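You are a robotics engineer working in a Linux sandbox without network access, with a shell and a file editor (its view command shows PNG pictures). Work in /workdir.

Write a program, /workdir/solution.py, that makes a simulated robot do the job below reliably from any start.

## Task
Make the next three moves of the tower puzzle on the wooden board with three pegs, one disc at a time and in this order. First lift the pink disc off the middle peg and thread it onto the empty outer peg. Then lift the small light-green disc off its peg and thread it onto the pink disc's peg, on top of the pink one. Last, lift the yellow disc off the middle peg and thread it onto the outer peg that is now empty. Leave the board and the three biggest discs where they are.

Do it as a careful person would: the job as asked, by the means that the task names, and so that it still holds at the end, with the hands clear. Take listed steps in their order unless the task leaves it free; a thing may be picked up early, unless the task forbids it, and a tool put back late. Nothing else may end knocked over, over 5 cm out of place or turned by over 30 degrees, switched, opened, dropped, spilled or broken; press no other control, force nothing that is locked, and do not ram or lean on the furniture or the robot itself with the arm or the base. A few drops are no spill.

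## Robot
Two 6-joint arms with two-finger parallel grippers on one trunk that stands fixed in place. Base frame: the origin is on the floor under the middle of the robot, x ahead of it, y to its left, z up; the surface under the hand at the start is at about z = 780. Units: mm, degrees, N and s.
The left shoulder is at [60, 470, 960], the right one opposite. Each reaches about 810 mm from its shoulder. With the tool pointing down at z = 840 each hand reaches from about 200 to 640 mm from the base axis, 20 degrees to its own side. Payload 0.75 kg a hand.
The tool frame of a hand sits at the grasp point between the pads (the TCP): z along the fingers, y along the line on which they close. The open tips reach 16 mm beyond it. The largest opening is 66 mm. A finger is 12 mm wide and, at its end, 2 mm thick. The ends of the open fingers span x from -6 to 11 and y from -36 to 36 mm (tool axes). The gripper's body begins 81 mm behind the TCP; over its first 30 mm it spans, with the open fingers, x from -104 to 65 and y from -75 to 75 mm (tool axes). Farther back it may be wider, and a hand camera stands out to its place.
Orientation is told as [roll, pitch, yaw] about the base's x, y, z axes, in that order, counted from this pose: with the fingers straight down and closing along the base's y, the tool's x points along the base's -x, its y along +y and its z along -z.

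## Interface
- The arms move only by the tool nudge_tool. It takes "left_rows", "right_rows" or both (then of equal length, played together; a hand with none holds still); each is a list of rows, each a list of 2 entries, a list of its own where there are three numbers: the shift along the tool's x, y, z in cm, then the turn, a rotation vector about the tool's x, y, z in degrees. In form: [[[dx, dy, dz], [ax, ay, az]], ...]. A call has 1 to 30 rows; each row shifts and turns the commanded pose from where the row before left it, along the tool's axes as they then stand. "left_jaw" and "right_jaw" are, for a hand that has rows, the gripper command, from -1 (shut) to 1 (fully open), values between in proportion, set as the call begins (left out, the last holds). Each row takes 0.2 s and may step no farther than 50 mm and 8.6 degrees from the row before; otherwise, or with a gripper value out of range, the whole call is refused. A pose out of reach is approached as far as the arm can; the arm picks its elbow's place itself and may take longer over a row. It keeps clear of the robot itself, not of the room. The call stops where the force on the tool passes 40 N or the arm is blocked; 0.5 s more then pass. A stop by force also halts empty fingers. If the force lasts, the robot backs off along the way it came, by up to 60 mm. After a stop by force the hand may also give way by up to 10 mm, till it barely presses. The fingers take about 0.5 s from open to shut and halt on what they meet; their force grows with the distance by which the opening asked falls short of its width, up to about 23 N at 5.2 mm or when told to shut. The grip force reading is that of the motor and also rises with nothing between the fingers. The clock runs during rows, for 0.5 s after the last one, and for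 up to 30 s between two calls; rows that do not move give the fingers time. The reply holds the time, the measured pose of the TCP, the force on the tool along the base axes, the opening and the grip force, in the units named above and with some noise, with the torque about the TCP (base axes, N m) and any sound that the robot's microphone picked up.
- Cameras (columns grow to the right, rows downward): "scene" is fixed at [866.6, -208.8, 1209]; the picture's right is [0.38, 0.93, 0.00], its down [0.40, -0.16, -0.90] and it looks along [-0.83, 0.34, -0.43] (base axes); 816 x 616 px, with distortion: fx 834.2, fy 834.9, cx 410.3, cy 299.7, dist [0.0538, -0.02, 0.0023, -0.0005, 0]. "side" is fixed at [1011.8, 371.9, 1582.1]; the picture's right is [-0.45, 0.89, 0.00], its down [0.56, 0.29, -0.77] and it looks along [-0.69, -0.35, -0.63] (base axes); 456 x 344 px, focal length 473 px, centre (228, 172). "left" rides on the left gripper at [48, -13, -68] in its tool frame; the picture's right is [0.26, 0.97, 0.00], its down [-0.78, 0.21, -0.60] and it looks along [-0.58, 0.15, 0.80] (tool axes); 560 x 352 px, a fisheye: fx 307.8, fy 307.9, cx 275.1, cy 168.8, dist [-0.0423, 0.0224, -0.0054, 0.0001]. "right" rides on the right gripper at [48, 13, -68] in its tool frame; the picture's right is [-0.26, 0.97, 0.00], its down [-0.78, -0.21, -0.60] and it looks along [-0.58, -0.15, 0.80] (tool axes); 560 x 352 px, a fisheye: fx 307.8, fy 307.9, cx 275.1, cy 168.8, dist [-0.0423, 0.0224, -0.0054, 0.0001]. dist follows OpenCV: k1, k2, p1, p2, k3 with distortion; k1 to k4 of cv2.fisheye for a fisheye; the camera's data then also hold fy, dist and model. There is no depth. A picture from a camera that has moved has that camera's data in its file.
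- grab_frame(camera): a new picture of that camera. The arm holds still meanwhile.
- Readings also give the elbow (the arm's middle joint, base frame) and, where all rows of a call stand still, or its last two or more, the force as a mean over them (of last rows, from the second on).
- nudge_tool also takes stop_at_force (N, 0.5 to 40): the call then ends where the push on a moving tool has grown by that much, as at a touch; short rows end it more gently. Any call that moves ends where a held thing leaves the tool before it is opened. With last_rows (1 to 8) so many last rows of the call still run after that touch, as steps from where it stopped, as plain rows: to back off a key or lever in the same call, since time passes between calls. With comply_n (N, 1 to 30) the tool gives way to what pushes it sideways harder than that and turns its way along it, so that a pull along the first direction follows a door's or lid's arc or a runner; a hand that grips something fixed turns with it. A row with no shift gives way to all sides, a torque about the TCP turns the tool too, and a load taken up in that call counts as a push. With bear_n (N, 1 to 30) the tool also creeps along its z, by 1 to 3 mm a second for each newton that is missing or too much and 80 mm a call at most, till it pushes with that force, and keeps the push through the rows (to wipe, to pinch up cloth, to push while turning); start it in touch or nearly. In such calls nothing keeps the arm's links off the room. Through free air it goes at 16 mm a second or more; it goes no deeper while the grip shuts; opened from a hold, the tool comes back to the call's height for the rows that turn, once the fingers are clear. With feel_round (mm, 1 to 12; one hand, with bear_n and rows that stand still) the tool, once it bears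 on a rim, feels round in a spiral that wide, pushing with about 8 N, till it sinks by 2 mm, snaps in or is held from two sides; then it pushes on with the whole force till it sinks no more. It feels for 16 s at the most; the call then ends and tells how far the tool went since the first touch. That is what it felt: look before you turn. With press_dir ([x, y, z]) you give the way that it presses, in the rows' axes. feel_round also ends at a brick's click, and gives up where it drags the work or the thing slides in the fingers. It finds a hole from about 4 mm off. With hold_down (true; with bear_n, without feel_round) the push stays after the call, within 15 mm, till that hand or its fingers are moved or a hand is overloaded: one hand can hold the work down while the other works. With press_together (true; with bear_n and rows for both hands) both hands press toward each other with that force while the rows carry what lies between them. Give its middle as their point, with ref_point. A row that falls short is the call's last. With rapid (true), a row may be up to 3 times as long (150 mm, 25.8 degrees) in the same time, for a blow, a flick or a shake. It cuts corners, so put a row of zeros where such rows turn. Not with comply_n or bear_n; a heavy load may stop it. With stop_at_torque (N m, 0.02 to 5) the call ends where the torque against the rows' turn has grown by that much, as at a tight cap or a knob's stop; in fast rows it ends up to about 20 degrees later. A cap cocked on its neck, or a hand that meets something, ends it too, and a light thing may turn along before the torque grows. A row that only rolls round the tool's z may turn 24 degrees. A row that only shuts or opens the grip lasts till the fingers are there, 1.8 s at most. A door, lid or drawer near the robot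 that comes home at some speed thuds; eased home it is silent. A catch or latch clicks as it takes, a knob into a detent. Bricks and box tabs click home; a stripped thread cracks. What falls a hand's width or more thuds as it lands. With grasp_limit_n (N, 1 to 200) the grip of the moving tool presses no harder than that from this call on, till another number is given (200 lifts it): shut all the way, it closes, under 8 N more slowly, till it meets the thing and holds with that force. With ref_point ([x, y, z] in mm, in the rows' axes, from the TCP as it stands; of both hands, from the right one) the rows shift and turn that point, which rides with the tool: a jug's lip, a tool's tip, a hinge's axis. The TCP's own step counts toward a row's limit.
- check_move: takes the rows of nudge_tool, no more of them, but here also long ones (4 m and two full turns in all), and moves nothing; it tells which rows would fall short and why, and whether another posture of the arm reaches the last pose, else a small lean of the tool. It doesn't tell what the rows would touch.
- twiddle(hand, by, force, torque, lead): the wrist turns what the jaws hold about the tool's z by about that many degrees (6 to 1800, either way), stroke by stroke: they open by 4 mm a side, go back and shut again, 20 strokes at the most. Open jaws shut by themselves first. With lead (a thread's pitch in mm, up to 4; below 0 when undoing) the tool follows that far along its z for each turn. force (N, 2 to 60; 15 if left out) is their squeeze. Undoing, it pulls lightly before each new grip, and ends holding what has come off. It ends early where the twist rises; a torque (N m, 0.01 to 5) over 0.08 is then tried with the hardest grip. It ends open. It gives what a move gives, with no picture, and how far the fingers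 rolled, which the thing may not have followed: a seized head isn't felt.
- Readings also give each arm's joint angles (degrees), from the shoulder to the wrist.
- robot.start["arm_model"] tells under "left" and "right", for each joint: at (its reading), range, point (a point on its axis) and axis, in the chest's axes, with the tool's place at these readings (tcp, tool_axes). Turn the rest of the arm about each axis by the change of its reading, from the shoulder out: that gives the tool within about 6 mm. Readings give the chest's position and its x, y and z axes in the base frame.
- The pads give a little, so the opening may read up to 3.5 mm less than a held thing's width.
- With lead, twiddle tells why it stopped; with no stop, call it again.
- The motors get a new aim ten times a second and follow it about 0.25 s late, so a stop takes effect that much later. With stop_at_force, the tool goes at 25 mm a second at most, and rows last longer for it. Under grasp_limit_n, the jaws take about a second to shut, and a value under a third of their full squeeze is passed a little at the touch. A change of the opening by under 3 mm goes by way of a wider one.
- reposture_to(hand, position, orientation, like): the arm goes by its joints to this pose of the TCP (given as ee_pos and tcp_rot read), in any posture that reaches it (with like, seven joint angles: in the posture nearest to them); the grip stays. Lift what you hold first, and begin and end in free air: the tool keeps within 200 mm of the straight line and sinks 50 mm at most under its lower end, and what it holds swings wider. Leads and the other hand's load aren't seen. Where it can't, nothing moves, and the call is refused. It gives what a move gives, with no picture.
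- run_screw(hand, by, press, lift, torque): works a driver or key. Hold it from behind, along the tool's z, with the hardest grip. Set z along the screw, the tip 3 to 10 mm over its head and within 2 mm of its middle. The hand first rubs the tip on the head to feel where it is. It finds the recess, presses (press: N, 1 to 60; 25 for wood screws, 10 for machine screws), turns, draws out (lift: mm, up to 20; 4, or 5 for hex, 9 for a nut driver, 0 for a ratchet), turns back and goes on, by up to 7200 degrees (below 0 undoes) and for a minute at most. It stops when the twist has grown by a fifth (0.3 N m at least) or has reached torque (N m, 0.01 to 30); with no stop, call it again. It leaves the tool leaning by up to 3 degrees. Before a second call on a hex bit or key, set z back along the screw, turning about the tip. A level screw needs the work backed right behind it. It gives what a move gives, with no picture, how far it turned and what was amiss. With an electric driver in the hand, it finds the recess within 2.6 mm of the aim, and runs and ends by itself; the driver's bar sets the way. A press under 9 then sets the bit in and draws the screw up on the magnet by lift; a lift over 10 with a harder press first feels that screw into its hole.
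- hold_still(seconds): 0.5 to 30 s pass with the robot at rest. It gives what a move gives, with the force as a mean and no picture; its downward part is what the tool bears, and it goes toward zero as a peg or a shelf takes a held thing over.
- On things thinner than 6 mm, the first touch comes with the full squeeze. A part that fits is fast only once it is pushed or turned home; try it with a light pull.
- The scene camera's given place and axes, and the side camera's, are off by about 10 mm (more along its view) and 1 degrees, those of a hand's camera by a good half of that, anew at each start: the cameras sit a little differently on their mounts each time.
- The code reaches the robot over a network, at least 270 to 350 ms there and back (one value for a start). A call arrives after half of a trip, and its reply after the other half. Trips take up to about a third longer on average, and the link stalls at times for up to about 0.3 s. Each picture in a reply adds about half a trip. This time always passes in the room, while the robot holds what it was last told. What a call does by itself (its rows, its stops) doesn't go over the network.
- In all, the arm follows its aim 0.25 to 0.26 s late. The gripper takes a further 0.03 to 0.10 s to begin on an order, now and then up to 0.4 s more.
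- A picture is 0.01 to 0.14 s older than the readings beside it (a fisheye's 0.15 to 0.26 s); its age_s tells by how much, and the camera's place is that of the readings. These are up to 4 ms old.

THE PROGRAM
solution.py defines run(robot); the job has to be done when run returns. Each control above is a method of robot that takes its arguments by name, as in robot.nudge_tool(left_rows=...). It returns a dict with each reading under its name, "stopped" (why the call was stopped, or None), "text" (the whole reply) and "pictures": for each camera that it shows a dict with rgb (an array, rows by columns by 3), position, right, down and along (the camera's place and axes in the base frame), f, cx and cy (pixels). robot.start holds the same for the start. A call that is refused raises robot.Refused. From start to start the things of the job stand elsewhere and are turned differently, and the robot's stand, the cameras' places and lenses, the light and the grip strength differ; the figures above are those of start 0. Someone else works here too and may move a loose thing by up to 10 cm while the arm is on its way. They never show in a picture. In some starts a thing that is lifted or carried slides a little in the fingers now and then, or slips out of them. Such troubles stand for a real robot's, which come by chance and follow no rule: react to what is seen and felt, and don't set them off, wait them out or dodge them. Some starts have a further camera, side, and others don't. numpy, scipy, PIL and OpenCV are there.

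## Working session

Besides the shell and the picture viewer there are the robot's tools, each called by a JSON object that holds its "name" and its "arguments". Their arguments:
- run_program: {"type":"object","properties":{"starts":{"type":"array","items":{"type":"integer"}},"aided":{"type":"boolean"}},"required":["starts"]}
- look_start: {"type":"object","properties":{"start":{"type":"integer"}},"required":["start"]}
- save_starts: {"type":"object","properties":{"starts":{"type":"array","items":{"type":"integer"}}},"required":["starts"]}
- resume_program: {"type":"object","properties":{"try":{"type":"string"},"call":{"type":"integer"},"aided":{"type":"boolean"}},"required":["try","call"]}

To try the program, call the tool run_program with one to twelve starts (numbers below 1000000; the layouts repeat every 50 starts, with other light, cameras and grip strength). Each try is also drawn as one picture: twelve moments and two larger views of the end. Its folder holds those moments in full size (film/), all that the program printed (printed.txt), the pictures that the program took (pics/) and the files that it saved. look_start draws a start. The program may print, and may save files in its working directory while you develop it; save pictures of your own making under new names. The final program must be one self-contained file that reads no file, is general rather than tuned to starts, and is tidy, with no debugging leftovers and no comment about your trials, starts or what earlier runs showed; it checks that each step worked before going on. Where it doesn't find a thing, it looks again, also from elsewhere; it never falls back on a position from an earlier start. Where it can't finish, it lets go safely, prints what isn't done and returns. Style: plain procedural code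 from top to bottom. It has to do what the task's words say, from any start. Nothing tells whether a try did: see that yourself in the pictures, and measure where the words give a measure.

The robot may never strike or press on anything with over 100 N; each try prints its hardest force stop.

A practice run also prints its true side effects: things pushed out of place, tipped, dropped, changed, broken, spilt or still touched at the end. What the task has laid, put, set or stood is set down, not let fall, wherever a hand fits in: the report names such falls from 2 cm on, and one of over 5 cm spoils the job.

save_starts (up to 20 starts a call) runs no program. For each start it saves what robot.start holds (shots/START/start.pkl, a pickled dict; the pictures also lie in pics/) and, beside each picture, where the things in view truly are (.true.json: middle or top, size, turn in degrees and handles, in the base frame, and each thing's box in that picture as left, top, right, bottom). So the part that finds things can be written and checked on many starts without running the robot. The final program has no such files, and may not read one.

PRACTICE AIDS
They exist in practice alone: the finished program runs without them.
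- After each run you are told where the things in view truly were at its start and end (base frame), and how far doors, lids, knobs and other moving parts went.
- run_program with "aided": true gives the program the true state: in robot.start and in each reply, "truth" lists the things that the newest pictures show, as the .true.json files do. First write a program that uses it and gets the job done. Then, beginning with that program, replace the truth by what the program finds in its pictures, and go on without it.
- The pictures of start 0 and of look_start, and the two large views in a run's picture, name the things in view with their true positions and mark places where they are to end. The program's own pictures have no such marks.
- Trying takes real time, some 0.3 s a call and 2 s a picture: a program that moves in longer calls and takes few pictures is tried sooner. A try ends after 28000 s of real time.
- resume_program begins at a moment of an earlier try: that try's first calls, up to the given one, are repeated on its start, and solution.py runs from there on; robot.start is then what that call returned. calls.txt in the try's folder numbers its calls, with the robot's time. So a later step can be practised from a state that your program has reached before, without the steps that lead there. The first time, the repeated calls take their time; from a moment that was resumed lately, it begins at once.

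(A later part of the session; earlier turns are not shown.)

```bash
cd /workdir && cat parts/c_vision.py
```

```text
# ---------------------------------------------------------------- the puzzle's outlines

def rounded_cylinder(radius, rounding, low, high, round_below=True):
    """Points on an upright cylinder whose rims are rounded."""
    arc = np.radians(np.linspace(0, 90, 8))
    rho, rise = radius - rounding * (1 - np.cos(arc)), rounding * (1 - np.sin(arc))
    rho, z = (np.r_[rho, rho], np.r_[high - rise, low + rise]) if round_below else (np.r_[rho, radius], np.r_[high - rise, low])
    around = np.linspace(0, 2 * np.pi, 56 if radius > 10 else 24, endpoint=False)[:, None]
    return np.stack([rho * np.cos(around), rho * np.sin(around), z + 0 * around], -1).reshape(-1, 3)


def disc_points(name):
    return rounded_cylinder(DISC_RADIUS[name], DISC_ROUND, -DISC_THICK / 2, DISC_THICK / 2)


def peg_foot(peg):
    return np.array([0.0, PEG_GAP * peg, 0.0])


def resting_pose(peg, level):
    return pose(np.eye(3), peg_foot(peg) + UP * DISC_THICK * (level + 0.5))


def peg_near(point, within):
    """The peg whose axis passes that near to a point of the puzzle's frame, or None."""
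    peg = int(np.clip(round(point[1] / PEG_GAP), -1, 1))
    return peg if np.linalg.norm((point - peg_foot(peg))[:2]) < within else None


def puzzle_parts(discs, eye):
    """The puzzle as convex parts, in the order in which they hide each other as seen from eye.

    discs maps a disc's name to its pose in the puzzle's frame. A peg is cut where discs ring it.
    """
    corner = rounded_cylinder(BOARD_CORNER, 1.0, -BOARD_THICK, 0.0)
    corner[:, :2] += np.sign(corner[:, :2] + 1e-9) * (np.array(BOARD_HALF) - BOARD_CORNER)
    parts = [{"name": "board", "points": corner, "order": (-1e9, 0)}]
    for name, frame in discs.items():
        centre = frame[:3, 3]
        peg = peg_near(centre, 6)
        column = centre if peg is None else peg_foot(peg)
        parts.append({"name": name, "points": apply(frame, disc_points(name)),
                      "order": (-np.linalg.norm((column - eye)[:2]), -abs(centre[2] - eye[2]))})
    for peg in (-1, 0, 1):
        foot = peg_foot(peg)
        rings = sorted(f[2, 3] for f in discs.values() if peg_near(f[:3, 3], 6) == peg)
        lows = [0.0] + [z + DISC_THICK / 2 for z in rings]
        highs = [min(z - DISC_THICK / 2, PEG_HEIGHT) for z in rings] + [PEG_HEIGHT]
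        for low, high in zip(lows, highs):
            if high - low > 5:
                free_top = high >= PEG_HEIGHT
                points = foot + rounded_cylinder(PEG_RADIUS, PEG_ROUND if free_top else 0.01, low, high, False)
                parts.append({"name": "peg", "points": points, "span": (low + 2, high + (1 if free_top else -2)),
                              "order": (-np.linalg.norm((foot - eye)[:2]), -abs(np.clip(eye[2], low, high) - eye[2]))})
    return sorted(parts, key=lambda part: part["order"])


def finger_corners(opening, side, shape=FINGER):
    return (shape + [0, opening / 2, 0]) * [1, side, 1]


def outline(points, spacing):
    """Points round the outline of a convex part (camera frame), spacing radians apart as seen."""
    rays = unit(points)
    ahead = unit(rays.mean(0))
    for _ in range(50):
        if (rays @ ahead).min() > 0.05:
            break
        ahead = unit(ahead + 0.1 * rays[np.argmin(rays @ ahead)])
    across = unit(np.cross([0.3, 0.9, 0.1], ahead))
    flat = rays @ np.array([across, np.cross(ahead, across)]).T / np.maximum(rays @ ahead, 0.02)[:, None]
    hull = cv2.convexHull((1000 * flat).astype(np.float32), returnPoints=False)[:, 0]
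    hull = np.r_[hull, hull[0]]
    way = np.r_[0, np.cumsum(np.linalg.norm(np.diff(rays[hull], axis=0), axis=1))]
    marks = np.linspace(0, way[-1], max(12, int(way[-1] / spacing)), endpoint=False)
    return np.stack([np.interp(marks, way, points[hull, axis]) for axis in range(3)], -1)


def pixel_normals(pixels):
    """Outward normals of a closed outline."""
    along = np.roll(pixels, -1, 0) - np.roll(pixels, 1, 0)
    area = np.sum(pixels[:, 0] * along[:, 1] - pixels[:, 1] * along[:, 0])
    return unit(along[:, ::-1] * [1, -1]) * np.sign(area)


def colour_index(name):
    return list(COLOURS).index(name)


def fill(canvas, pixels, value):
    cv2.fillPoly(canvas, [np.round(pixels * 8).astype(np.int32)], value, shift=3)


def lookup(image, pixels):
    """Nearest-pixel values; pixels beyond the border take the border's value."""
    return image[np.clip(np.round(pixels[..., 1]).astype(int), 0, image.shape[0] - 1),
                 np.clip(np.round(pixels[..., 0]).astype(int), 0, image.shape[1] - 1)]


def in_picture(picture, pixels, margin):
    height, width = picture["rgb"].shape[:2]
    return ((pixels[..., 0] > margin) & (pixels[..., 0] < width - 1 - margin)
            & (pixels[..., 1] > margin) & (pixels[..., 1] < height - 1 - margin))


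def draw_parts(picture, view, discs, spacing):
    """The parts with their outlines, and a map of the part that each pixel should show (-1 for none).

    view is the puzzle's pose in the camera's frame.
    """
    parts = puzzle_parts(discs, inverse(view)[:3, 3])
    labels = np.full(picture["rgb"].shape[:2], -1, np.int16)
    for index, part in enumerate(parts):
        part["rim"] = outline(apply(view, part["points"]), spacing / picture["f"])
        part["pixels"] = project(picture, part["rim"])
        fill(labels, part["pixels"], index)
    return parts, labels


def visible_outlines(picture, view, discs, spacing=4.0):
    """Samples of the outlines that the camera should see, each with its colour and its worth."""
    parts, labels = draw_parts(picture, view, discs, spacing)
    names = np.array([part["name"] for part in parts] + ["none"])
    found = []
    for index, part in enumerate(parts):
        name, rim, pixels = part["name"], part["rim"], part["pixels"]
        normals, z = pixel_normals(pixels), apply(inverse(view), rim)[:, 2]
        behind = lookup(labels, pixels + 3 * normals)
        keep = (in_picture(picture, pixels, 4) & (lookup(labels, pixels - 2.5 * normals) == index)
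                & (behind < index) & (names[behind] != name) & (rim[:, 2] > 10))
        worth = np.full(len(rim), 0.5 if name == "board" else 1.0)
        if name == "peg":
            keep &= (z > part["span"][0]) & (z < part["span"][1])
            worth[z > PEG_HEIGHT - 2.5] = TIP_WORTH
        elif name in discs:
            # An underside close over another disc mirrors it and shows no true edge.
            centre = discs[name][:3, 3]
            if any(0 < np.linalg.norm(centre - frame[:3, 3]) < 32 and frame[2, 3] < centre[2] for frame in discs.values()):
                keep &= z > centre[2] - 0.4 * DISC_THICK
        if "fingers" in picture:
            between = np.abs(apply(picture["mount"], rim)[:, 1]) < picture["opening"] / 2 - 1
            keep &= between | ~lookup(picture["fingers"], pixels)
        found.append((rim[keep], pixels[keep], normals[keep], np.full(keep.sum(), colour_index(name)), worth[keep]))
    return dict(zip(("points", "pixels", "normals", "colours", "worth"), map(np.concatenate, zip(*found))))


def discs_present(picture, view, discs):
    """Whether every disc that should be in plain sight has some disc's colour in the picture."""
    parts, labels = draw_parts(picture, view, discs, 8.0)
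    labels[picture.get("fingers", False)] = -1
    coloured = picture["maps"][:len(DISC_RADIUS)].max(0)
    shown = [coloured[labels == index] for index, part in enumerate(parts) if part["name"] in discs]
    return all(values.mean() > 0.25 for values in shown if len(values) > 150)


# ---------------------------------------------------------------- fitting the model to a picture

def prepare(picture, mount=None, opening=0.0, margin=5):
    """Adds maps of the puzzle's colours and, for a hand's camera, the area that the fingers cover."""
    picture = dict(picture)
    picture["smooth"] = cv2.GaussianBlur(picture["rgb"].astype(np.float32), (0, 0), 0.7)
    red, green, blue = cv2.split(picture["smooth"] / 255)
    # Overexposed wood has lost some of its red.
    red += np.clip((red - 0.96) * 30, 0, 1) * np.clip(green / 0.85 - 1, 0, 1) * (blue > 0.6)
    hue, saturation, value = cv2.split(cv2.cvtColor(cv2.merge([red, green, blue]), cv2.COLOR_RGB2HSV))
    maps = []
    for name, (middle, half, least, most) in COLOURS.items():
        off = np.abs((hue - middle + 180) % 360 - 180)
        darkest = 0.36 if name == "board" else 0.12
        maps.append(np.clip((half - off) / 6 + 0.5, 0, 1) * np.clip((saturation - least) / 0.08 + 0.5, 0, 1)
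                    * np.clip((most - saturation) / 0.08 + 0.5, 0, 1) * np.clip((value - darkest) / 0.08 + 0.5, 0, 1))
    picture["maps"] = np.array(maps, np.float32)
    if mount is not None:
        covered = np.zeros(hue.shape, np.uint8)
        for side, shape in ((-1, FINGER), (1, FINGER), (-1, FINGER_ROOT), (1, FINGER_ROOT)):
            corners = apply(inverse(mount), finger_corners(opening, side, shape))
            fill(covered, project(picture, outline(corners, 0.02)), 1)
        kernel = cv2.getStructuringElement(cv2.MORPH_ELLIPSE, (2 * margin + 1,) * 2)
        picture.update(mount=mount, opening=opening, fingers=cv2.dilate(covered, kernel) > 0)
    return picture


def profiles(image, pixels, normals, offsets):
    """Image values along each normal, averaged over a short stretch of the outline."""
    total = 0
    for aside in (-1.2, 0.0, 1.2):
        grid = (pixels + aside * normals[:, ::-1] * [1, -1])[:, None] + offsets[:, None] * normals[:, None]
        grid = grid.astype(np.float32)
        total = total + cv2.remap(image, grid[..., 0], grid[..., 1], cv2.INTER_LINEAR, borderMode=cv2.BORDER_REPLICATE)
    return total / 3


def peak_offsets(strength, score, offsets):
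    """Per row: the place, refined between samples, of the peak of strength that scores best."""
    rows = np.arange(len(score))
    peaks = np.zeros(score.shape, bool)
    peaks[:, 1:-1] = (strength[:, 1:-1] >= strength[:, :-2]) & (strength[:, 1:-1] > strength[:, 2:])
    best = np.clip(np.argmax(score * peaks, 1), 1, len(offsets) - 2)
    before, at, after = (strength[rows, best + step] for step in (-1, 0, 1))
    shift = np.clip(0.5 * (before - after) / np.minimum(before - 2 * at + after, -1e-6), -1, 1)
    return offsets[best] + shift * (offsets[1] - offsets[0]), (score * peaks)[rows, best]


def find_edges(picture, samples, reach):
    """How far out along its normal each sample's edge lies, and how clear that edge is (0 to 1).

    A disc's very rim mirrors what is near it, so its colour is also looked for a little deeper in.
    """
    offsets = np.arange(-reach - 8, reach + 8.01, 0.5)
    pixels, normals = samples["pixels"], samples["normals"]
    colour = profiles(picture["smooth"], pixels, normals, offsets)
    belongs = np.zeros(colour.shape[:2], np.float32)
    for index in np.unique(samples["colours"]):
        own = samples["colours"] == index
        belongs[own] = profiles(picture["maps"][index], pixels[own], normals[own], offsets)
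    change = colour[:, 17:-15] - colour[:, 15:-17]
    grey = change.mean(-1, keepdims=True)
    strength = np.sqrt(np.sum((change - grey) ** 2, -1) * 4 + grey[..., 0] ** 2)
    sums = np.cumsum(belongs, 1)
    deep, inside = (sums[:, 6:-26] - sums[:, :-32]) / 6, (sums[:, 14:-18] - sums[:, 8:-24]) / 6
    outside = (sums[:, 24:-8] - sums[:, 18:-14]) / 6
    offsets = offsets[16:-16]
    score = (np.clip(np.maximum(inside, 0.6 * deep + 0.4 * inside) - outside, 0, 1)
             * strength / (strength + 8) * (1 - 0.3 * (offsets / reach) ** 2))
    return peak_offsets(strength, score, offsets)


def pixel_slopes(picture, samples):
    """Pixels that each sample moves along its normal per mm of shift in the camera's frame."""
    points = samples["points"]
    moved = project(picture, points[:, None] + 0.05 * np.eye(3)) - project(picture, points)[:, None]
    return np.einsum("nij,nj->ni", moved, samples["normals"]) / 0.05


def robust_step(slopes, misses, weights, prior_weight, prior_miss, scale):
    """Least-squares step with a prior, in which samples that miss by much more than scale don't count."""
    step = np.zeros(slopes.shape[1])
    for width in (3 * scale, 2 * scale, scale, scale):
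        weighted = slopes.T * (weights / (1 + ((misses - slopes @ step) / width) ** 2) ** 2)
        step = np.linalg.solve(weighted @ slopes + prior_weight, weighted @ misses + prior_weight @ prior_miss)
    return step


def shifted_disc(frame, change):
    """A disc's pose after a shift (mm) and a tilt about x and y (radians)."""
    return pose(turn(np.r_[change[3:5], 0]) @ frame[:3, :3], frame[:3, 3] + change[:3])


def fit_puzzle(picture, view, discs, spread, loose, reaches=(10, 6, 4, 3, 3)):
    """Refines the puzzle's pose in the camera's frame and the poses of the discs.

    spread gives how far off view may be (mm, degrees). loose gives for a disc that is on no stack
    how far off it may be (mm sideways, mm in height, degrees of tilt).
    """
    first_view, first_discs, discs = view, discs, dict(discs)
    sigma = [spread[0]] * 3 + [np.radians(spread[1])] * 3
    for name in discs:
        sideways, height, tilt = loose.get(name, (1.0, 0.05, 0.05))
        sigma += [sideways, sideways, height, np.radians(tilt), np.radians(tilt)]
    prior_weight = np.diag(1 / np.square(sigma))
    for reach in reaches:
        samples = visible_outlines(picture, view, discs)
        if len(samples["points"]) < 12:
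            return None
        misses, clear = find_edges(picture, samples, reach)
        along = pixel_slopes(picture, samples)
        slopes = np.zeros((len(misses), len(sigma)))
        slopes[:, :6] = np.c_[along, np.cross(samples["points"], along)]
        prior_miss = [six_of(first_view @ inverse(view))]
        for index, name in enumerate(discs):
            own = samples["colours"] == colour_index(name)
            push = along[own] @ view[:3, :3]
            lever = apply(inverse(view), samples["points"][own]) - discs[name][:3, 3]
            slopes[own, 6 + 5 * index:11 + 5 * index] = np.c_[push, np.cross(lever, push)[:, :2]]
            prior_miss.append(np.r_[first_discs[name][:3, 3] - discs[name][:3, 3],
                                    np.cross(discs[name][:3, 2], first_discs[name][:3, 2])[:2]])
        weights = np.clip(clear - 0.15, 0, 0.6) * np.minimum(samples["worth"], 1)
        step = robust_step(slopes, misses, weights, prior_weight, np.concatenate(prior_miss), max(1.0, reach / 3))
        for index, name in enumerate(discs):
            discs[name] = shifted_disc(discs[name], step[6 + 5 * index:11 + 5 * index])
        view = nudged(step) @ view
    samples["good"] = (clear > 0.2) & (np.abs(misses - slopes @ step) < 1.5)
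    return {"view": view, "discs": discs, "samples": samples}


def share_seen(fit, *names):
    """The share of the named parts' outlines that was found, and the number of samples looked for."""
    own = np.isin(fit["samples"]["colours"], [colour_index(name) for name in names])
    return fit["samples"]["good"][own].sum() / max(own.sum(), 1), own.sum()


def credit(fit, stacked):
    """How well a fit bears out the board, the pegs and the stacked discs; 0 if it is not to be trusted."""
    if fit is None:
        return 0
    samples = fit["samples"]
    own = np.isin(samples["colours"], [colour_index(name) for name in ("board", "peg", *stacked)])
    good, worth = samples["good"][own], samples["worth"][own]
    peg_share, peg_count = share_seen(fit, "peg")
    tips = good[worth == TIP_WORTH]
    height_unknown = peg_count > 0.7 * len(good) and len(tips) > 7 and tips.mean() < 0.25
    if peg_share < 0.65 or peg_count < 20 or good.mean() < 0.6 or height_unknown:
        return 0
    return max(worth @ np.where(good, 1, -1.5), 1)


def agreement(picture, samples, frames, depth):
    """For each candidate motion of the samples: how well the colours inside and outside match."""
    rays = unit(samples["points"])
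    outward = np.c_[samples["normals"], np.zeros(len(rays))]
    outward = unit(outward - rays * np.sum(outward * rays, 1, keepdims=True)) * depth
    height, width = picture["rgb"].shape[:2]
    values = []
    for points in (samples["points"] - outward, samples["points"] + outward):
        pixels = project(picture, np.einsum("fij,nj->fni", frames[:, :3, :3], points) + frames[:, None, :3, 3])
        rows, columns = np.clip(pixels[..., 1] + 0.5, 0, height - 1), np.clip(pixels[..., 0] + 0.5, 0, width - 1)
        values.append(picture["maps"][samples["colours"], rows.astype(int), columns.astype(int)]
                      * in_picture(picture, pixels, 0))
    return (values[0] * (1 - 0.6 * values[1])) @ samples["worth"]


def search_view(picture, view, discs, shift, swing, rounds=8):
    """A view near the given one (shift in mm, swing in degrees) whose colours match best."""
    random = np.random.default_rng(0)
    sigma = np.r_[shift, shift, 2 * shift, np.radians([swing] * 3)]
    for _ in range(rounds):
        samples = visible_outlines(picture, view, discs, 8.0)
        if len(samples["points"]) < 10:
            break
        middle = samples["points"].mean(0)
        across = unit(np.cross([0, 1, 0], middle))
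        about = pose(np.array([across, np.cross(unit(middle), across), unit(middle)]).T, middle)
        trials = np.vstack([np.zeros(6), random.normal(size=(250, 6)) * sigma])
        frames = np.tile(np.eye(4), (len(trials), 1, 1))
        frames[:, :3, :3], frames[:, :3, 3] = Rotation.from_rotvec(trials[:, 3:]).as_matrix(), trials[:, :3]
        best = trials[np.argsort(-agreement(picture, samples, about @ frames @ inverse(about), 3.0))[:12]]
        view = about @ nudged(best.mean(0)) @ inverse(about) @ view
        sigma = 0.45 * sigma + 0.55 * best.std(0)
    return view


# ---------------------------------------------------------------- finding the puzzle and the fingers

def colour_blobs(picture, name, most=3):
    """Middle pixels and areas of the largest patches of a colour."""
    mask = (picture["maps"][colour_index(name)] > 0.5).astype(np.uint8)
    _, _, stats, middles = cv2.connectedComponentsWithStats(cv2.morphologyEx(mask, cv2.MORPH_OPEN, np.ones((2, 2))))
    areas = stats[1:, cv2.CC_STAT_AREA]
    return [(middles[1 + index], areas[index]) for index in np.argsort(-areas)[:most] if areas[index] >= 12]


def find_puzzle(picture, camera, discs):
    """Searches the whole picture for the puzzle. Gives its pose in the camera's frame, or None.

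    camera is the camera's rough pose in the base frame.
    """
    blobs = {name: colour_blobs(picture, name, 4) for name in ("blue", "orange", "green")}
    seeds = []
    for name, others in (("orange", ("blue", "green")), ("blue", ("orange", "green")), ("green", ("orange", "blue"))):
        for pixel, area in blobs[name]:
            near = sum(any(np.linalg.norm(pixel - other) < 2 * np.sqrt(area) + 8 for other, _ in blobs[kind])
                       for kind in others)
            if near and all(np.linalg.norm(pixel - seed[1]) > 3 * np.sqrt(area) for seed in seeds):
                seeds.append((name, pixel))
    guesses = []
    for name, pixel in seeds[:3]:
        ray = camera[:3, :3] @ pixel_ray(picture, pixel)
        drop = TABLE_Z + BOARD_THICK + discs[name][2, 3] - camera[2, 3]
        middle = camera[:3, 3] + ray * drop / min(ray[2], -0.08)
        about = pose(np.eye(3), apply(inverse(camera), middle))
        frames = np.array([about @ nudged(np.r_[about[:3, 3] * farther, unit(about[:3, 3]) * np.radians(roll)])
                           @ inverse(about) for farther in np.linspace(-0.24, 0.24, 9) for roll in (-5, 0, 5)])
        for yaw in np.radians(np.arange(0, 360, 12)):
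            view = inverse(camera) @ pose(turn(UP * yaw), middle - UP * discs[name][2, 3])
            samples = visible_outlines(picture, view, discs, 6.0)
            if len(samples["points"]) >= 10:
                scores = agreement(picture, samples, frames, 4.0)
                guesses.append((scores.max() / np.sqrt(len(samples["points"])), frames[np.argmax(scores)] @ view))
    fits = [fit_puzzle(picture, search_view(picture, view, discs, 5.0, 4.0, 6), discs, (20, 5), {})
            for _, view in sorted(guesses, key=lambda guess: -guess[0])[:5]]
    return best_view([fit for fit in fits if fit and discs_present(picture, fit["view"], discs)], discs)


def best_view(fits, stacked):
    """The view of the fit with the most credit, or None if none has any."""
    credits = [credit(fit, stacked) for fit in fits]
    return fits[np.argmax(credits)]["view"] if any(credits) else None


def search_disc(picture, view, frame, name, shift, swing):
    """A pose near the given one (shift in mm, swing in degrees) in which a disc best covers its colour."""
    gain = picture["maps"][colour_index(name)] - 0.4
    hidden = (picture["maps"][colour_index("peg")] > 0.5) | picture.get("fingers", False)
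    gain[hidden] = np.maximum(gain[hidden], 0)
    random, points = np.random.default_rng(0), disc_points(name)[::3]
    sigma = np.r_[[shift] * 3, np.radians([swing] * 2)]
    for _ in range(8):
        trials, scores = random.normal(size=(80, 5)) * sigma, []
        for trial in trials:
            pixels = project(picture, apply(view @ shifted_disc(frame, trial), points))
            covered = cv2.fillConvexPoly(np.zeros(gain.shape, np.uint8), cv2.convexHull(np.round(pixels).astype(np.int32)), 1)
            scores.append(cv2.mean(gain, covered)[0] * cv2.countNonZero(covered))
        best = trials[np.argsort(scores)[-8:]]
        frame, sigma = shifted_disc(frame, best.mean(0)), 0.45 * sigma + 0.55 * best.std(0)
    return frame


def fit_disc(picture, view, discs, name, frame, doubt):
    """Refines one disc's pose. Gives the share of its outline that was found, and the pose."""
    fit = fit_puzzle(picture, view, {**discs, name: frame}, (0.01, 0.001), {name: doubt})
    if fit is None or share_seen(fit, name)[1] < 12:
        return 0.0, frame
    return share_seen(fit, name)[0], fit["discs"][name]


def follow_disc(picture, view, discs, name, frame):
    """Like fit_disc, for a disc that may have shifted or turned a good deal."""
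    best = fit_disc(picture, view, discs, name, frame, (3, 3, 6))
    for shift, swing in ((4, 8), (7, 30)):
        if best[0] < 0.85:
            other = fit_disc(picture, view, discs, name, search_disc(picture, view, frame, name, shift, swing), (3, 3, 6))
            best = other if other[0] > best[0] + 0.08 else best
    return best


def spot_stray(picture, view, discs, name):
    """The pose of a disc that lies loose on the board or the table, or None."""
    eye, best = inverse(view), (0.7, None)
    for pixel, _ in colour_blobs(picture, name, 4):
        ray = eye[:3, :3] @ pixel_ray(picture, pixel)
        for floor in (0.0, -BOARD_THICK):
            centre = eye[:3, 3] + ray * (floor + DISC_THICK / 2 - eye[2, 3]) / min(ray[2], -0.01)
            if np.all(np.abs(centre[:2]) < BOARD_HALF):
                break
        if np.linalg.norm(centre) > 400:
            continue
        share, frame = fit_disc(picture, view, discs, name, pose(np.eye(3), centre), (6, 1, 2))
        if share < 0.85:
            share, frame = follow_disc(picture, view, discs, name, frame)
        highest = 75 if np.all(np.abs(frame[:2, 3]) < np.array(BOARD_HALF) + 15) else 20
        share -= np.linalg.norm(centre) / 2500
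        if share > best[0] and -BOARD_THICK - 5 < frame[2, 3] < highest and peg_near(frame[:3, 3], 10) is None:
            best = (share, frame)
    return best[1]


def finger_edges(picture, mount, opening):
    """Samples of the fingers' straight edges as the hand's camera sees them."""
    points, ahead = [], []
    for side in (-1, 1):
        corners = apply(inverse(mount), finger_corners(opening, side))
        for start, end, first, last, count in FINGER_EDGES:
            way = np.linspace(first, last, count)[:, None]
            points.append(corners[start] + way * (corners[end] - corners[start]))
            ahead.append(points[-1] + 0.01 * (corners[end] - corners[start]))
    points = np.vstack(points)
    pixels = project(picture, points)
    return {"points": points, "pixels": pixels,
            "normals": unit(project(picture, np.vstack(ahead)) - pixels)[:, ::-1] * [1, -1]}


def measure_mount(shots, stated):
    """The camera's true pose in the tool frame, from the fingers in shots of (picture, opening)."""
    logs = [cv2.GaussianBlur(np.log(p["rgb"].mean(2).astype(np.float32) + 8), (0, 0), 1.0) for p, _ in shots]
    soft = [cv2.GaussianBlur(image, (0, 0), 1.5) for image in logs]
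    slopes = [np.dstack([cv2.Sobel(s, cv2.CV_32F, 1, 0), cv2.Sobel(s, cv2.CV_32F, 0, 1)]) / 8 for s in soft]
    mount = stated
    for extent, pitch in ((15.0, 1.5), (2.0, 0.5)):
        steps = np.arange(-extent, extent + 0.01, pitch)
        shifts = np.stack(np.meshgrid(steps, steps, steps), -1).reshape(-1, 3)
        score = 0
        for (picture, opening), slope in zip(shots, slopes):
            edges = finger_edges(picture, mount, opening)
            pixels = project(picture, edges["points"] + shifts[:, None])
            rise = lookup(slope, pixels)
            across = np.abs(np.sum(rise * edges["normals"], -1))
            along = np.abs(np.sum(rise * edges["normals"][:, ::-1] * [1, -1], -1))
            strength = np.clip(across - 2 * along, 0, None)
            score = score + strength / (strength + 0.015) * in_picture(picture, pixels, 2)
        per_finger = score.reshape(len(shifts), 2, -1).sum(2)
        mount = mount @ pose(np.eye(3), -shifts[np.argmax(per_finger.prod(1))])
    prior_weight = np.diag(1 / np.square([6.0] * 3 + [np.radians(0.5)] * 3))
    for reach in (5, 4, 3, 2, 2):
        offsets = np.arange(-reach - 1, reach + 1.01, 0.5)
        rows = []
        for (picture, opening), image in zip(shots, logs):
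            edges = finger_edges(picture, mount, opening)
            values = profiles(image, edges["pixels"], edges["normals"], offsets)
            strength = np.abs(values[:, 2:] - values[:, :-2])
            score = strength / (strength + 0.03) * (1 - 0.5 * (offsets[1:-1] / reach) ** 2)
            misses, clear = peak_offsets(strength, score, offsets[1:-1])
            along = pixel_slopes(picture, edges)
            rows.append((np.c_[along, np.cross(edges["points"], along)], misses,
                         clear * in_picture(picture, edges["pixels"], 4)))
        jacobian, misses, clear = map(np.concatenate, zip(*rows))
        step = robust_step(jacobian, misses, clear / len(shots), prior_weight,
                           six_of(inverse(stated) @ mount), max(1.0, reach / 2.5))
        mount = mount @ inverse(nudged(step))
    return mount
```

```bash
cd /workdir && cat parts/d_arm.py
```

```text
# ---------------------------------------------------------------- the arms

def read_pose(reply, hand):
    """The tool's pose as the motors tell it."""
    rotation = Rotation.from_euler("xyz", reply[hand + "_tcp_rot"], degrees=True).as_matrix()
    return pose(rotation @ TOOL_DOWN, reply[hand + "_ee_pos"])


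def new_arm(start, hand):
    """All that is kept about an arm: its model, its last readings and what it has been told."""
    model = start["arm_model"][hand]
    chest = pose(np.array(start["chest axes"], float).T, start["chest position"])
    u, _, v = np.linalg.svd(chest[:3, :3] @ np.array(model["tool_axes"], float).T)
    arm = {"hand": hand, "side": 1 if hand == "left" else -1,
           "at": np.array(model["at"])[JOINTS], "range": np.array(model["range"])[JOINTS],
           "points": apply(chest, np.array(model["point"])[JOINTS]),
           "axes": unit(np.array(model["axis"])[JOINTS] @ chest[:3, :3].T),
           "tool": pose(u @ v, apply(chest, model["tcp"])),
           "play": np.stack([PLAY_MIDDLE, PLAY_HALF], 1),
           "play_doubt": np.array([np.diag([0.6, 0.3 * half]) ** 2 for half in PLAY_HALF]),
           "shift_error": np.zeros(3), "turn_error": np.eye(3)}
    take_readings(arm, start)
    picture = start["pictures"][hand]
    arm.update(command=arm["joints"], read_when_seen=np.eye(4), stated_mount=inverse(arm["read"]) @ camera_pose(picture),
               shots=[(picture, arm["opening"])])
    return arm


def forward(arm, joints):
    """The tool's pose at these joint angles, and its motion per degree of each joint."""
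    frame, axes, points = np.eye(4), [], []
    for axis, point, angle in zip(arm["axes"], arm["points"], np.radians(joints - arm["at"])):
        axes.append(frame[:3, :3] @ axis)
        points.append(apply(frame, point))
        rotation = turn(axis * angle)
        frame = frame @ pose(rotation, point - rotation @ point)
    tool = frame @ arm["tool"]
    return tool, np.radians(np.hstack([np.cross(axes, tool[:3, 3] - np.array(points)), axes]).T)


def pose_miss(goal, tool):
    return np.r_[goal[:3, 3] - tool[:3, 3], turn_of(goal[:3, :3] @ tool[:3, :3].T)]


def solve_joints(arm, goal, joints):
    """Joint angles near the given ones that come closest to goal, and the miss in mm."""
    weights = np.array([1, 1, 1, 100, 100, 100.0])
    least, most = arm["range"][:, 0] + 2.5, arm["range"][:, 1] - 2.5
    least[2] = max(least[2], 22.0)
    for _ in range(40):
        tool, slopes = forward(arm, joints)
        miss, slopes = pose_miss(goal, tool) * weights, slopes * weights[:, None]
        if np.abs(miss).max() < 0.01:
            break
        step = np.linalg.solve(slopes.T @ slopes + 0.003 * np.eye(6), slopes.T @ miss)
        pinned = (joints + step < least) & (joints <= least) | (joints + step > most) & (joints >= most)
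        slopes[:, pinned] = 0
        step = np.linalg.solve(slopes.T @ slopes + 0.003 * np.eye(6), slopes.T @ miss)
        joints = np.clip(joints + step * min(1, 15 / (np.abs(step).max() + 1e-9)), least, most)
    return joints, np.linalg.norm(miss)


def take_readings(arm, reply):
    """Notes a reply's readings; the tool's pose makes the coarsely told joint angles finer."""
    joints = np.array(reply[arm["hand"] + "_joint angles"], float)[JOINTS]
    tool, slopes = forward(arm, joints)
    weights = np.array([1 / 0.12] * 3 + [1 / np.radians(0.06)] * 3)
    slopes = slopes * weights[:, None]
    miss = pose_miss(read_pose(reply, arm["hand"]), tool) * weights
    arm["joints"] = joints + np.linalg.solve(slopes.T @ slopes + np.eye(6) / 0.04 ** 2, slopes.T @ miss)
    arm["read"] = forward(arm, arm["joints"])[0]
    arm["opening"] = float(reply[arm["hand"] + "_grip_width"])


def true_pose(arm):
    """Where the tool truly is: the reading, put right by what the last picture showed."""
    return pose(arm["turn_error"] @ arm["read"][:3, :3], arm["read"][:3, 3] + arm["shift_error"])


def as_read(arm, goal):
    return pose(arm["turn_error"].T @ goal[:3, :3], goal[:3, 3] - arm["shift_error"])


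def learn_play(arm, ways, travel):
    """Corrects each joint's dead band from where it came to rest after moving forward or backward."""
    for joint, way in enumerate(ways):
        doubt = arm["play_doubt"][joint] + np.diag([0.4, 0.1]) ** 2 * PLAY_HALF[joint] * (0.02 + travel / 400)
        if way:
            slope = np.array([1.0, -way])
            gain = doubt @ slope / (slope @ doubt @ slope + (0.03 + 0.08 * PLAY_HALF[joint]) ** 2)
            arm["play"][joint] += gain * (arm["joints"][joint] - arm["command"][joint] - slope @ arm["play"][joint])
            doubt = doubt - np.outer(gain, slope @ doubt)
        arm["play_doubt"][joint] = doubt
    arm["play"][:, 1] = np.clip(arm["play"][:, 1], 0.2 * PLAY_HALF, 2.5 * PLAY_HALF)


def rows_between(arm, commands):
    """Rows for nudge_tool that lead through these joint commands."""
    rows = []
    for first, second in zip(commands, commands[1:]):
        step = six_of(inverse(forward(arm, first)[0]) @ forward(arm, second)[0])
        count = int(max(np.linalg.norm(step[:3]) / 42, np.degrees(np.linalg.norm(step[3:])) / 7.5)) + 1
        frames = [forward(arm, first + (second - first) * part / count)[0] for part in range(count + 1)]
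        for before, after in zip(frames, frames[1:]):
            step = six_of(inverse(before) @ after)
            rows.append([(step[:3] / 10).tolist(), np.degrees(step[3:]).tolist()])
    return rows


def send(robot, arm, rows, **options):
    """Plays rows on this arm and notes the readings. Gives why it was stopped or refused, if so."""
    try:
        reply = robot.nudge_tool(**{arm["hand"] + "_rows": rows}, **options)
    except robot.Refused as refusal:
        return str(refusal)
    take_readings(arm, reply)
    return reply["stopped"]


def move(robot, arm, goal, step=30.0):
    """Moves the tool in a straight line to a true pose, step mm a row. Gives why it was stopped, if so.

    Each joint's command leads it by its dead band, taken up in a row of its own before the joint
    has to start, so that the tool keeps to the line.
    """
    begin, goal = arm["read"], as_read(arm, goal)
    way = pose_miss(goal, begin)
    count = int(max(np.linalg.norm(way[:3]) / step, np.degrees(np.linalg.norm(way[3:])) / 6)) + 1
    joints, commands = arm["joints"], [arm["command"]]
    ways, runs = np.zeros(6), np.zeros(6)
    for part in np.arange(1, count + 1) / count:
        after = solve_joints(arm, pose(turn(way[3:] * part) @ begin[:3, :3], begin[:3, 3] + way[:3] * part), joints)[0]
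        middle, half = arm["play"].T
        change = np.where(np.abs(after - joints) > 0.015, after - joints, 0)
        lead = np.where(change != 0, np.sign(change) * half, np.clip(commands[-1] - joints + middle, -0.8 * half, 0.8 * half))
        if np.any(np.abs(joints - middle + lead - commands[-1]) > 0.5 * half) and (step < 25 or len(commands) == 1):
            commands.append(joints - middle + lead)
        runs = np.where(np.sign(change) == ways, runs, 0) + np.abs(change)
        ways, joints = np.sign(change), joints + change
        commands.append(joints - middle + lead)
    rows, stopped = rows_between(arm, commands) + [STILL], None
    for first in range(0, len(rows), 30):
        stopped = stopped or send(robot, arm, rows[first:first + 30])
    if stopped or np.any(np.abs(arm["joints"] - commands[-1] - arm["play"][:, 0]) > 3 + 2 * PLAY_HALF):
        arm["command"] = arm["joints"] - arm["play"][:, 0]
        arm["play_doubt"][:, 0, 0] += 0.6 ** 2
        return stopped or "it fell short"
    arm["command"] = commands[-1]
    learn_play(arm, ways * (runs > 0.1 + 0.1 * PLAY_HALF), np.linalg.norm(way[:3]))
    return None


def set_opening(robot, arm, opening):
    """Opens or shuts the fingers while the arm stands still."""
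    send(robot, arm, [STILL] * 3, **{arm["hand"] + "_jaw": float(np.clip(2 * opening / FULL_OPENING - 1, -1, 1))})


# ---------------------------------------------------------------- how to hold the hand

def leaning(lean, heading):
    """The tool's rotation with the fingers lean degrees from straight down, toward heading."""
    return turn(UP * np.radians(heading)) @ turn([0, -np.radians(lean), 0]) @ TOOL_DOWN


def holding(rotation, centre, point=GRIP_POINT):
    """The tool pose that puts a point of the tool frame at centre."""
    return pose(rotation, centre - rotation @ point)


def hand_points(opening):
    """Points on the hand's body and on the fingers (above their tips), in the tool frame."""
    body = []
    for box in HAND_BOXES:
        grid = np.stack(np.meshgrid(*[np.linspace(a, b, int((b - a) / 9) + 2) for a, b in box]), -1).reshape(-1, 3)
        body.append(grid[np.any((grid == np.array(box)[:, 0]) | (grid == np.array(box)[:, 1]), 1)])
    fingers = []
    for side in (-1, 1):
        corners = finger_corners(opening, side)
        fingers += [corners[:4] + part * (corners[4:] - corners[:4]) for part in np.linspace(0, 1, 9)]
        fingers += [(corners[4:] + corners[[5, 7, 4, 6]]) / 2, corners[4:] - [0, 0, 10], corners[4:] - [0, 0, 25]]
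    return np.vstack(body), np.vstack(fingers)


def solid_distance(aside, above, rounding=0.0):
    """Distance from an upright solid, given how far a point is beside it and above it."""
    aside, above = aside + rounding, above + rounding
    return np.hypot(np.maximum(aside, 0), np.maximum(above, 0)) + np.minimum(np.maximum(aside, above), 0) - rounding


def clearances(board, discs, centre, rotations, opening, point):
    """For each rotation: the least gap that the hand keeps with its point at centre or above it.

    centre is in the puzzle's frame, the rotations are in the base frame.
    """
    turned = board[:3, :3].T @ rotations
    body, fingers = ((points - point) @ turned.transpose(0, 2, 1) + centre for points in hand_points(opening))
    both = np.concatenate([body, fingers], 1)
    in_base, low = apply(board, both), body if centre[2] > DISC_THICK / 3 else both
    gaps = [solid_distance(in_base[..., 0] - PLATFORM_FRONT, in_base[..., 2] - PLATFORM_TOP) - 4,
            body[..., 2] + BOARD_THICK - 4,
            solid_distance(np.max(np.abs(low[..., :2]) - BOARD_HALF, -1), low[..., 2])]
    columns = [(peg_foot(peg), PEG_RADIUS, PEG_HEIGHT, PEG_ROUND) for peg in (-1, 0, 1)]
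    columns += [(frame[:3, 3], DISC_RADIUS[name], frame[2, 3] + DISC_THICK / 2, DISC_ROUND) for name, frame in discs.items()]
    for axis, radius, top, rounding in columns:
        points = body if np.linalg.norm((axis - centre)[:2]) < 10 else both
        aside = np.hypot(points[..., 0] - axis[0], points[..., 1] - axis[1]) - radius
        gaps.append(solid_distance(aside, points[..., 2] - top, rounding))
    return np.min([gap.min(1) for gap in gaps], 0)


def reach_and_bend(arm, centre, rotations, point):
    """For each rotation: how far the wrist is from the shoulder, and by how many degrees it is bent."""
    fingers = rotations[:, :, 2] @ arm["turn_error"]
    wrists = centre - rotations @ point - arm["shift_error"] - WRIST_LENGTH * fingers - arm["points"][1]
    span = np.linalg.norm(wrists, axis=1)
    slope = np.arcsin(wrists[:, 2] / span) - np.arccos(np.clip((FOREARM ** 2 + span ** 2 - UPPER_ARM ** 2)
                                                               / (2 * FOREARM * span), -1, 1))
    forearms = np.c_[unit(wrists[:, :2]) * np.cos(slope)[:, None], np.sin(slope)]
    return span, np.degrees(np.arccos(np.clip(np.sum(forearms * fingers, 1), -1, 1)))


def joints_allow(arm, goal):
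    """Whether the joints' ranges allow this true pose of the tool."""
    goal = as_read(arm, goal)
    aim = goal[:3, 3] - WRIST_LENGTH * goal[:3, 2] - arm["points"][1]
    swing = np.degrees(np.arctan2(-arm["side"] * aim[1], aim[0]))
    heading = np.degrees(np.arctan2(-goal[0, 1], goal[1, 1]))
    joints, miss = solve_joints(arm, goal, np.array([swing, 25.0, 70.0, 0.0, 85.0, swing + arm["side"] * heading]))
    return miss < 0.5 and joints[4] > 0 and abs(joints[3]) < 130


def best_hold(arm, board, discs, centre, rotations, penalties, opening, point=GRIP_POINT):
    """Which of the rotations suits best for working at centre and straight above it: (cost, rotation).

    The cost is endless if none will do. It grows as the arm stretches, as the wrist straightens, as
    the hand comes near things and as the camera looks along the pegs, which then hide each other.
    """
    ends = apply(board, [centre, np.r_[centre[:2], OVER_PEGS]])
    reaches, bends = zip(*(reach_and_bend(arm, end, rotations, point) for end in ends))
    reach, bend = np.max(reaches, 0), np.min(bends, 0)
    headings = np.degrees(np.arctan2(-rotations[:, 0, 1], rotations[:, 1, 1]))
    off_row = np.degrees(np.arcsin(np.minimum(np.abs(rotations[:, :, 1] @ board[:3, 1]), 1)))
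    costs = (penalties + (headings / 30) ** 2 + np.clip(reach - 565, 0, None) ** 2 / 100
             + np.clip(35 - bend, 0, None) ** 2 / 40 + np.clip(32 - off_row, 0, None) ** 2 / 10)
    near = np.flatnonzero((reach < WRIST_REACH) & (bend > 16))
    if len(near):
        gaps = clearances(board, discs, centre, rotations[near], opening, point)
        costs = np.where(gaps > 1, costs[near] + np.clip(14 - gaps, 0, None) ** 2 / 8, np.inf)
        for index in np.argsort(costs)[:10]:
            rotation = rotations[near[index]]
            if np.isfinite(costs[index]) and all(joints_allow(arm, holding(rotation, end, point)) for end in ends):
                return costs[index], rotation
    return np.inf, None


def all_headings(arm, rotation):
    """The rotation, turned about the upright to every heading that may suit this arm."""
    return np.array([turn(UP * np.radians(-arm["side"] * heading)) @ rotation for heading in range(-115, 176, 5)])


def grip_opening(name):
    return 2 * DISC_RADIUS[name] + 10


def plan_put(arm, board, discs, name, centre, in_hand, tilt_step=4, most_tilt=4, present=None):
    """How to hold the hand to bring a held disc down to centre, as level as can be: (cost, rotation).

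    With the hand's present rotation given, those near it are preferred.
    """
    normal = in_hand[:3, 2] * -np.sign(in_hand[:3, 2] @ [1, 0, 1])
    ahead = unit(np.cross([0, 1, 0], normal))
    level = np.array([ahead, np.cross(normal, ahead), normal])
    best = (np.inf, None)
    for tilt in range(0, most_tilt + 1, tilt_step):
        for about in ((0, 1, 0), (0, -1, 0), (1, 0, 0), (-1, 0, 0))[:4 if tilt else 1]:
            if best[0] > tilt ** 2 / 4:
                rotations = all_headings(arm, turn(np.radians(tilt) * np.array(about)) @ level)
                turning = np.array([0 if present is None else angle_between(present, each) for each in rotations])
                hold = best_hold(arm, board, discs, centre, rotations, tilt ** 2 / 4 + (turning / 10) ** 2,
                                 grip_opening(name), in_hand[:3, 3])
                best = hold if hold[0] < best[0] else best
    return best


def plan_pick(arm, board, discs, name, frame, goal):
    """How to hold the hand to take the disc at frame so that it can go on to goal: (cost, rotation).

    A stray disc that allows no such hold is taken in any way, at a high cost, to be laid elsewhere.
    """
    best = (np.inf, None)
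    stray = peg_near(frame[:3, 3], 10) is None
    for lean in (40, 45, 35, 50, 30, 55) + (15, 0) * stray:
        rotations = all_headings(arm, leaning(lean, 0))
        askew = np.degrees(np.arcsin(rotations[:, :, 1] @ board[:3, :3] @ frame[:3, 2]))
        cost, rotation = best_hold(arm, board, discs, frame[:3, 3], rotations,
                                   ((lean - 42) / 7) ** 2 + (askew / 3) ** 2, grip_opening(name))
        if cost < best[0]:
            onward = plan_put(arm, board, discs, name, goal, pose(rotation.T, GRIP_POINT), most_tilt=0)[0]
            cost += min(onward, 100) if stray else onward
            best = (cost, rotation) if cost < best[0] else best
        if best[0] < 1:
            break
    return best
```

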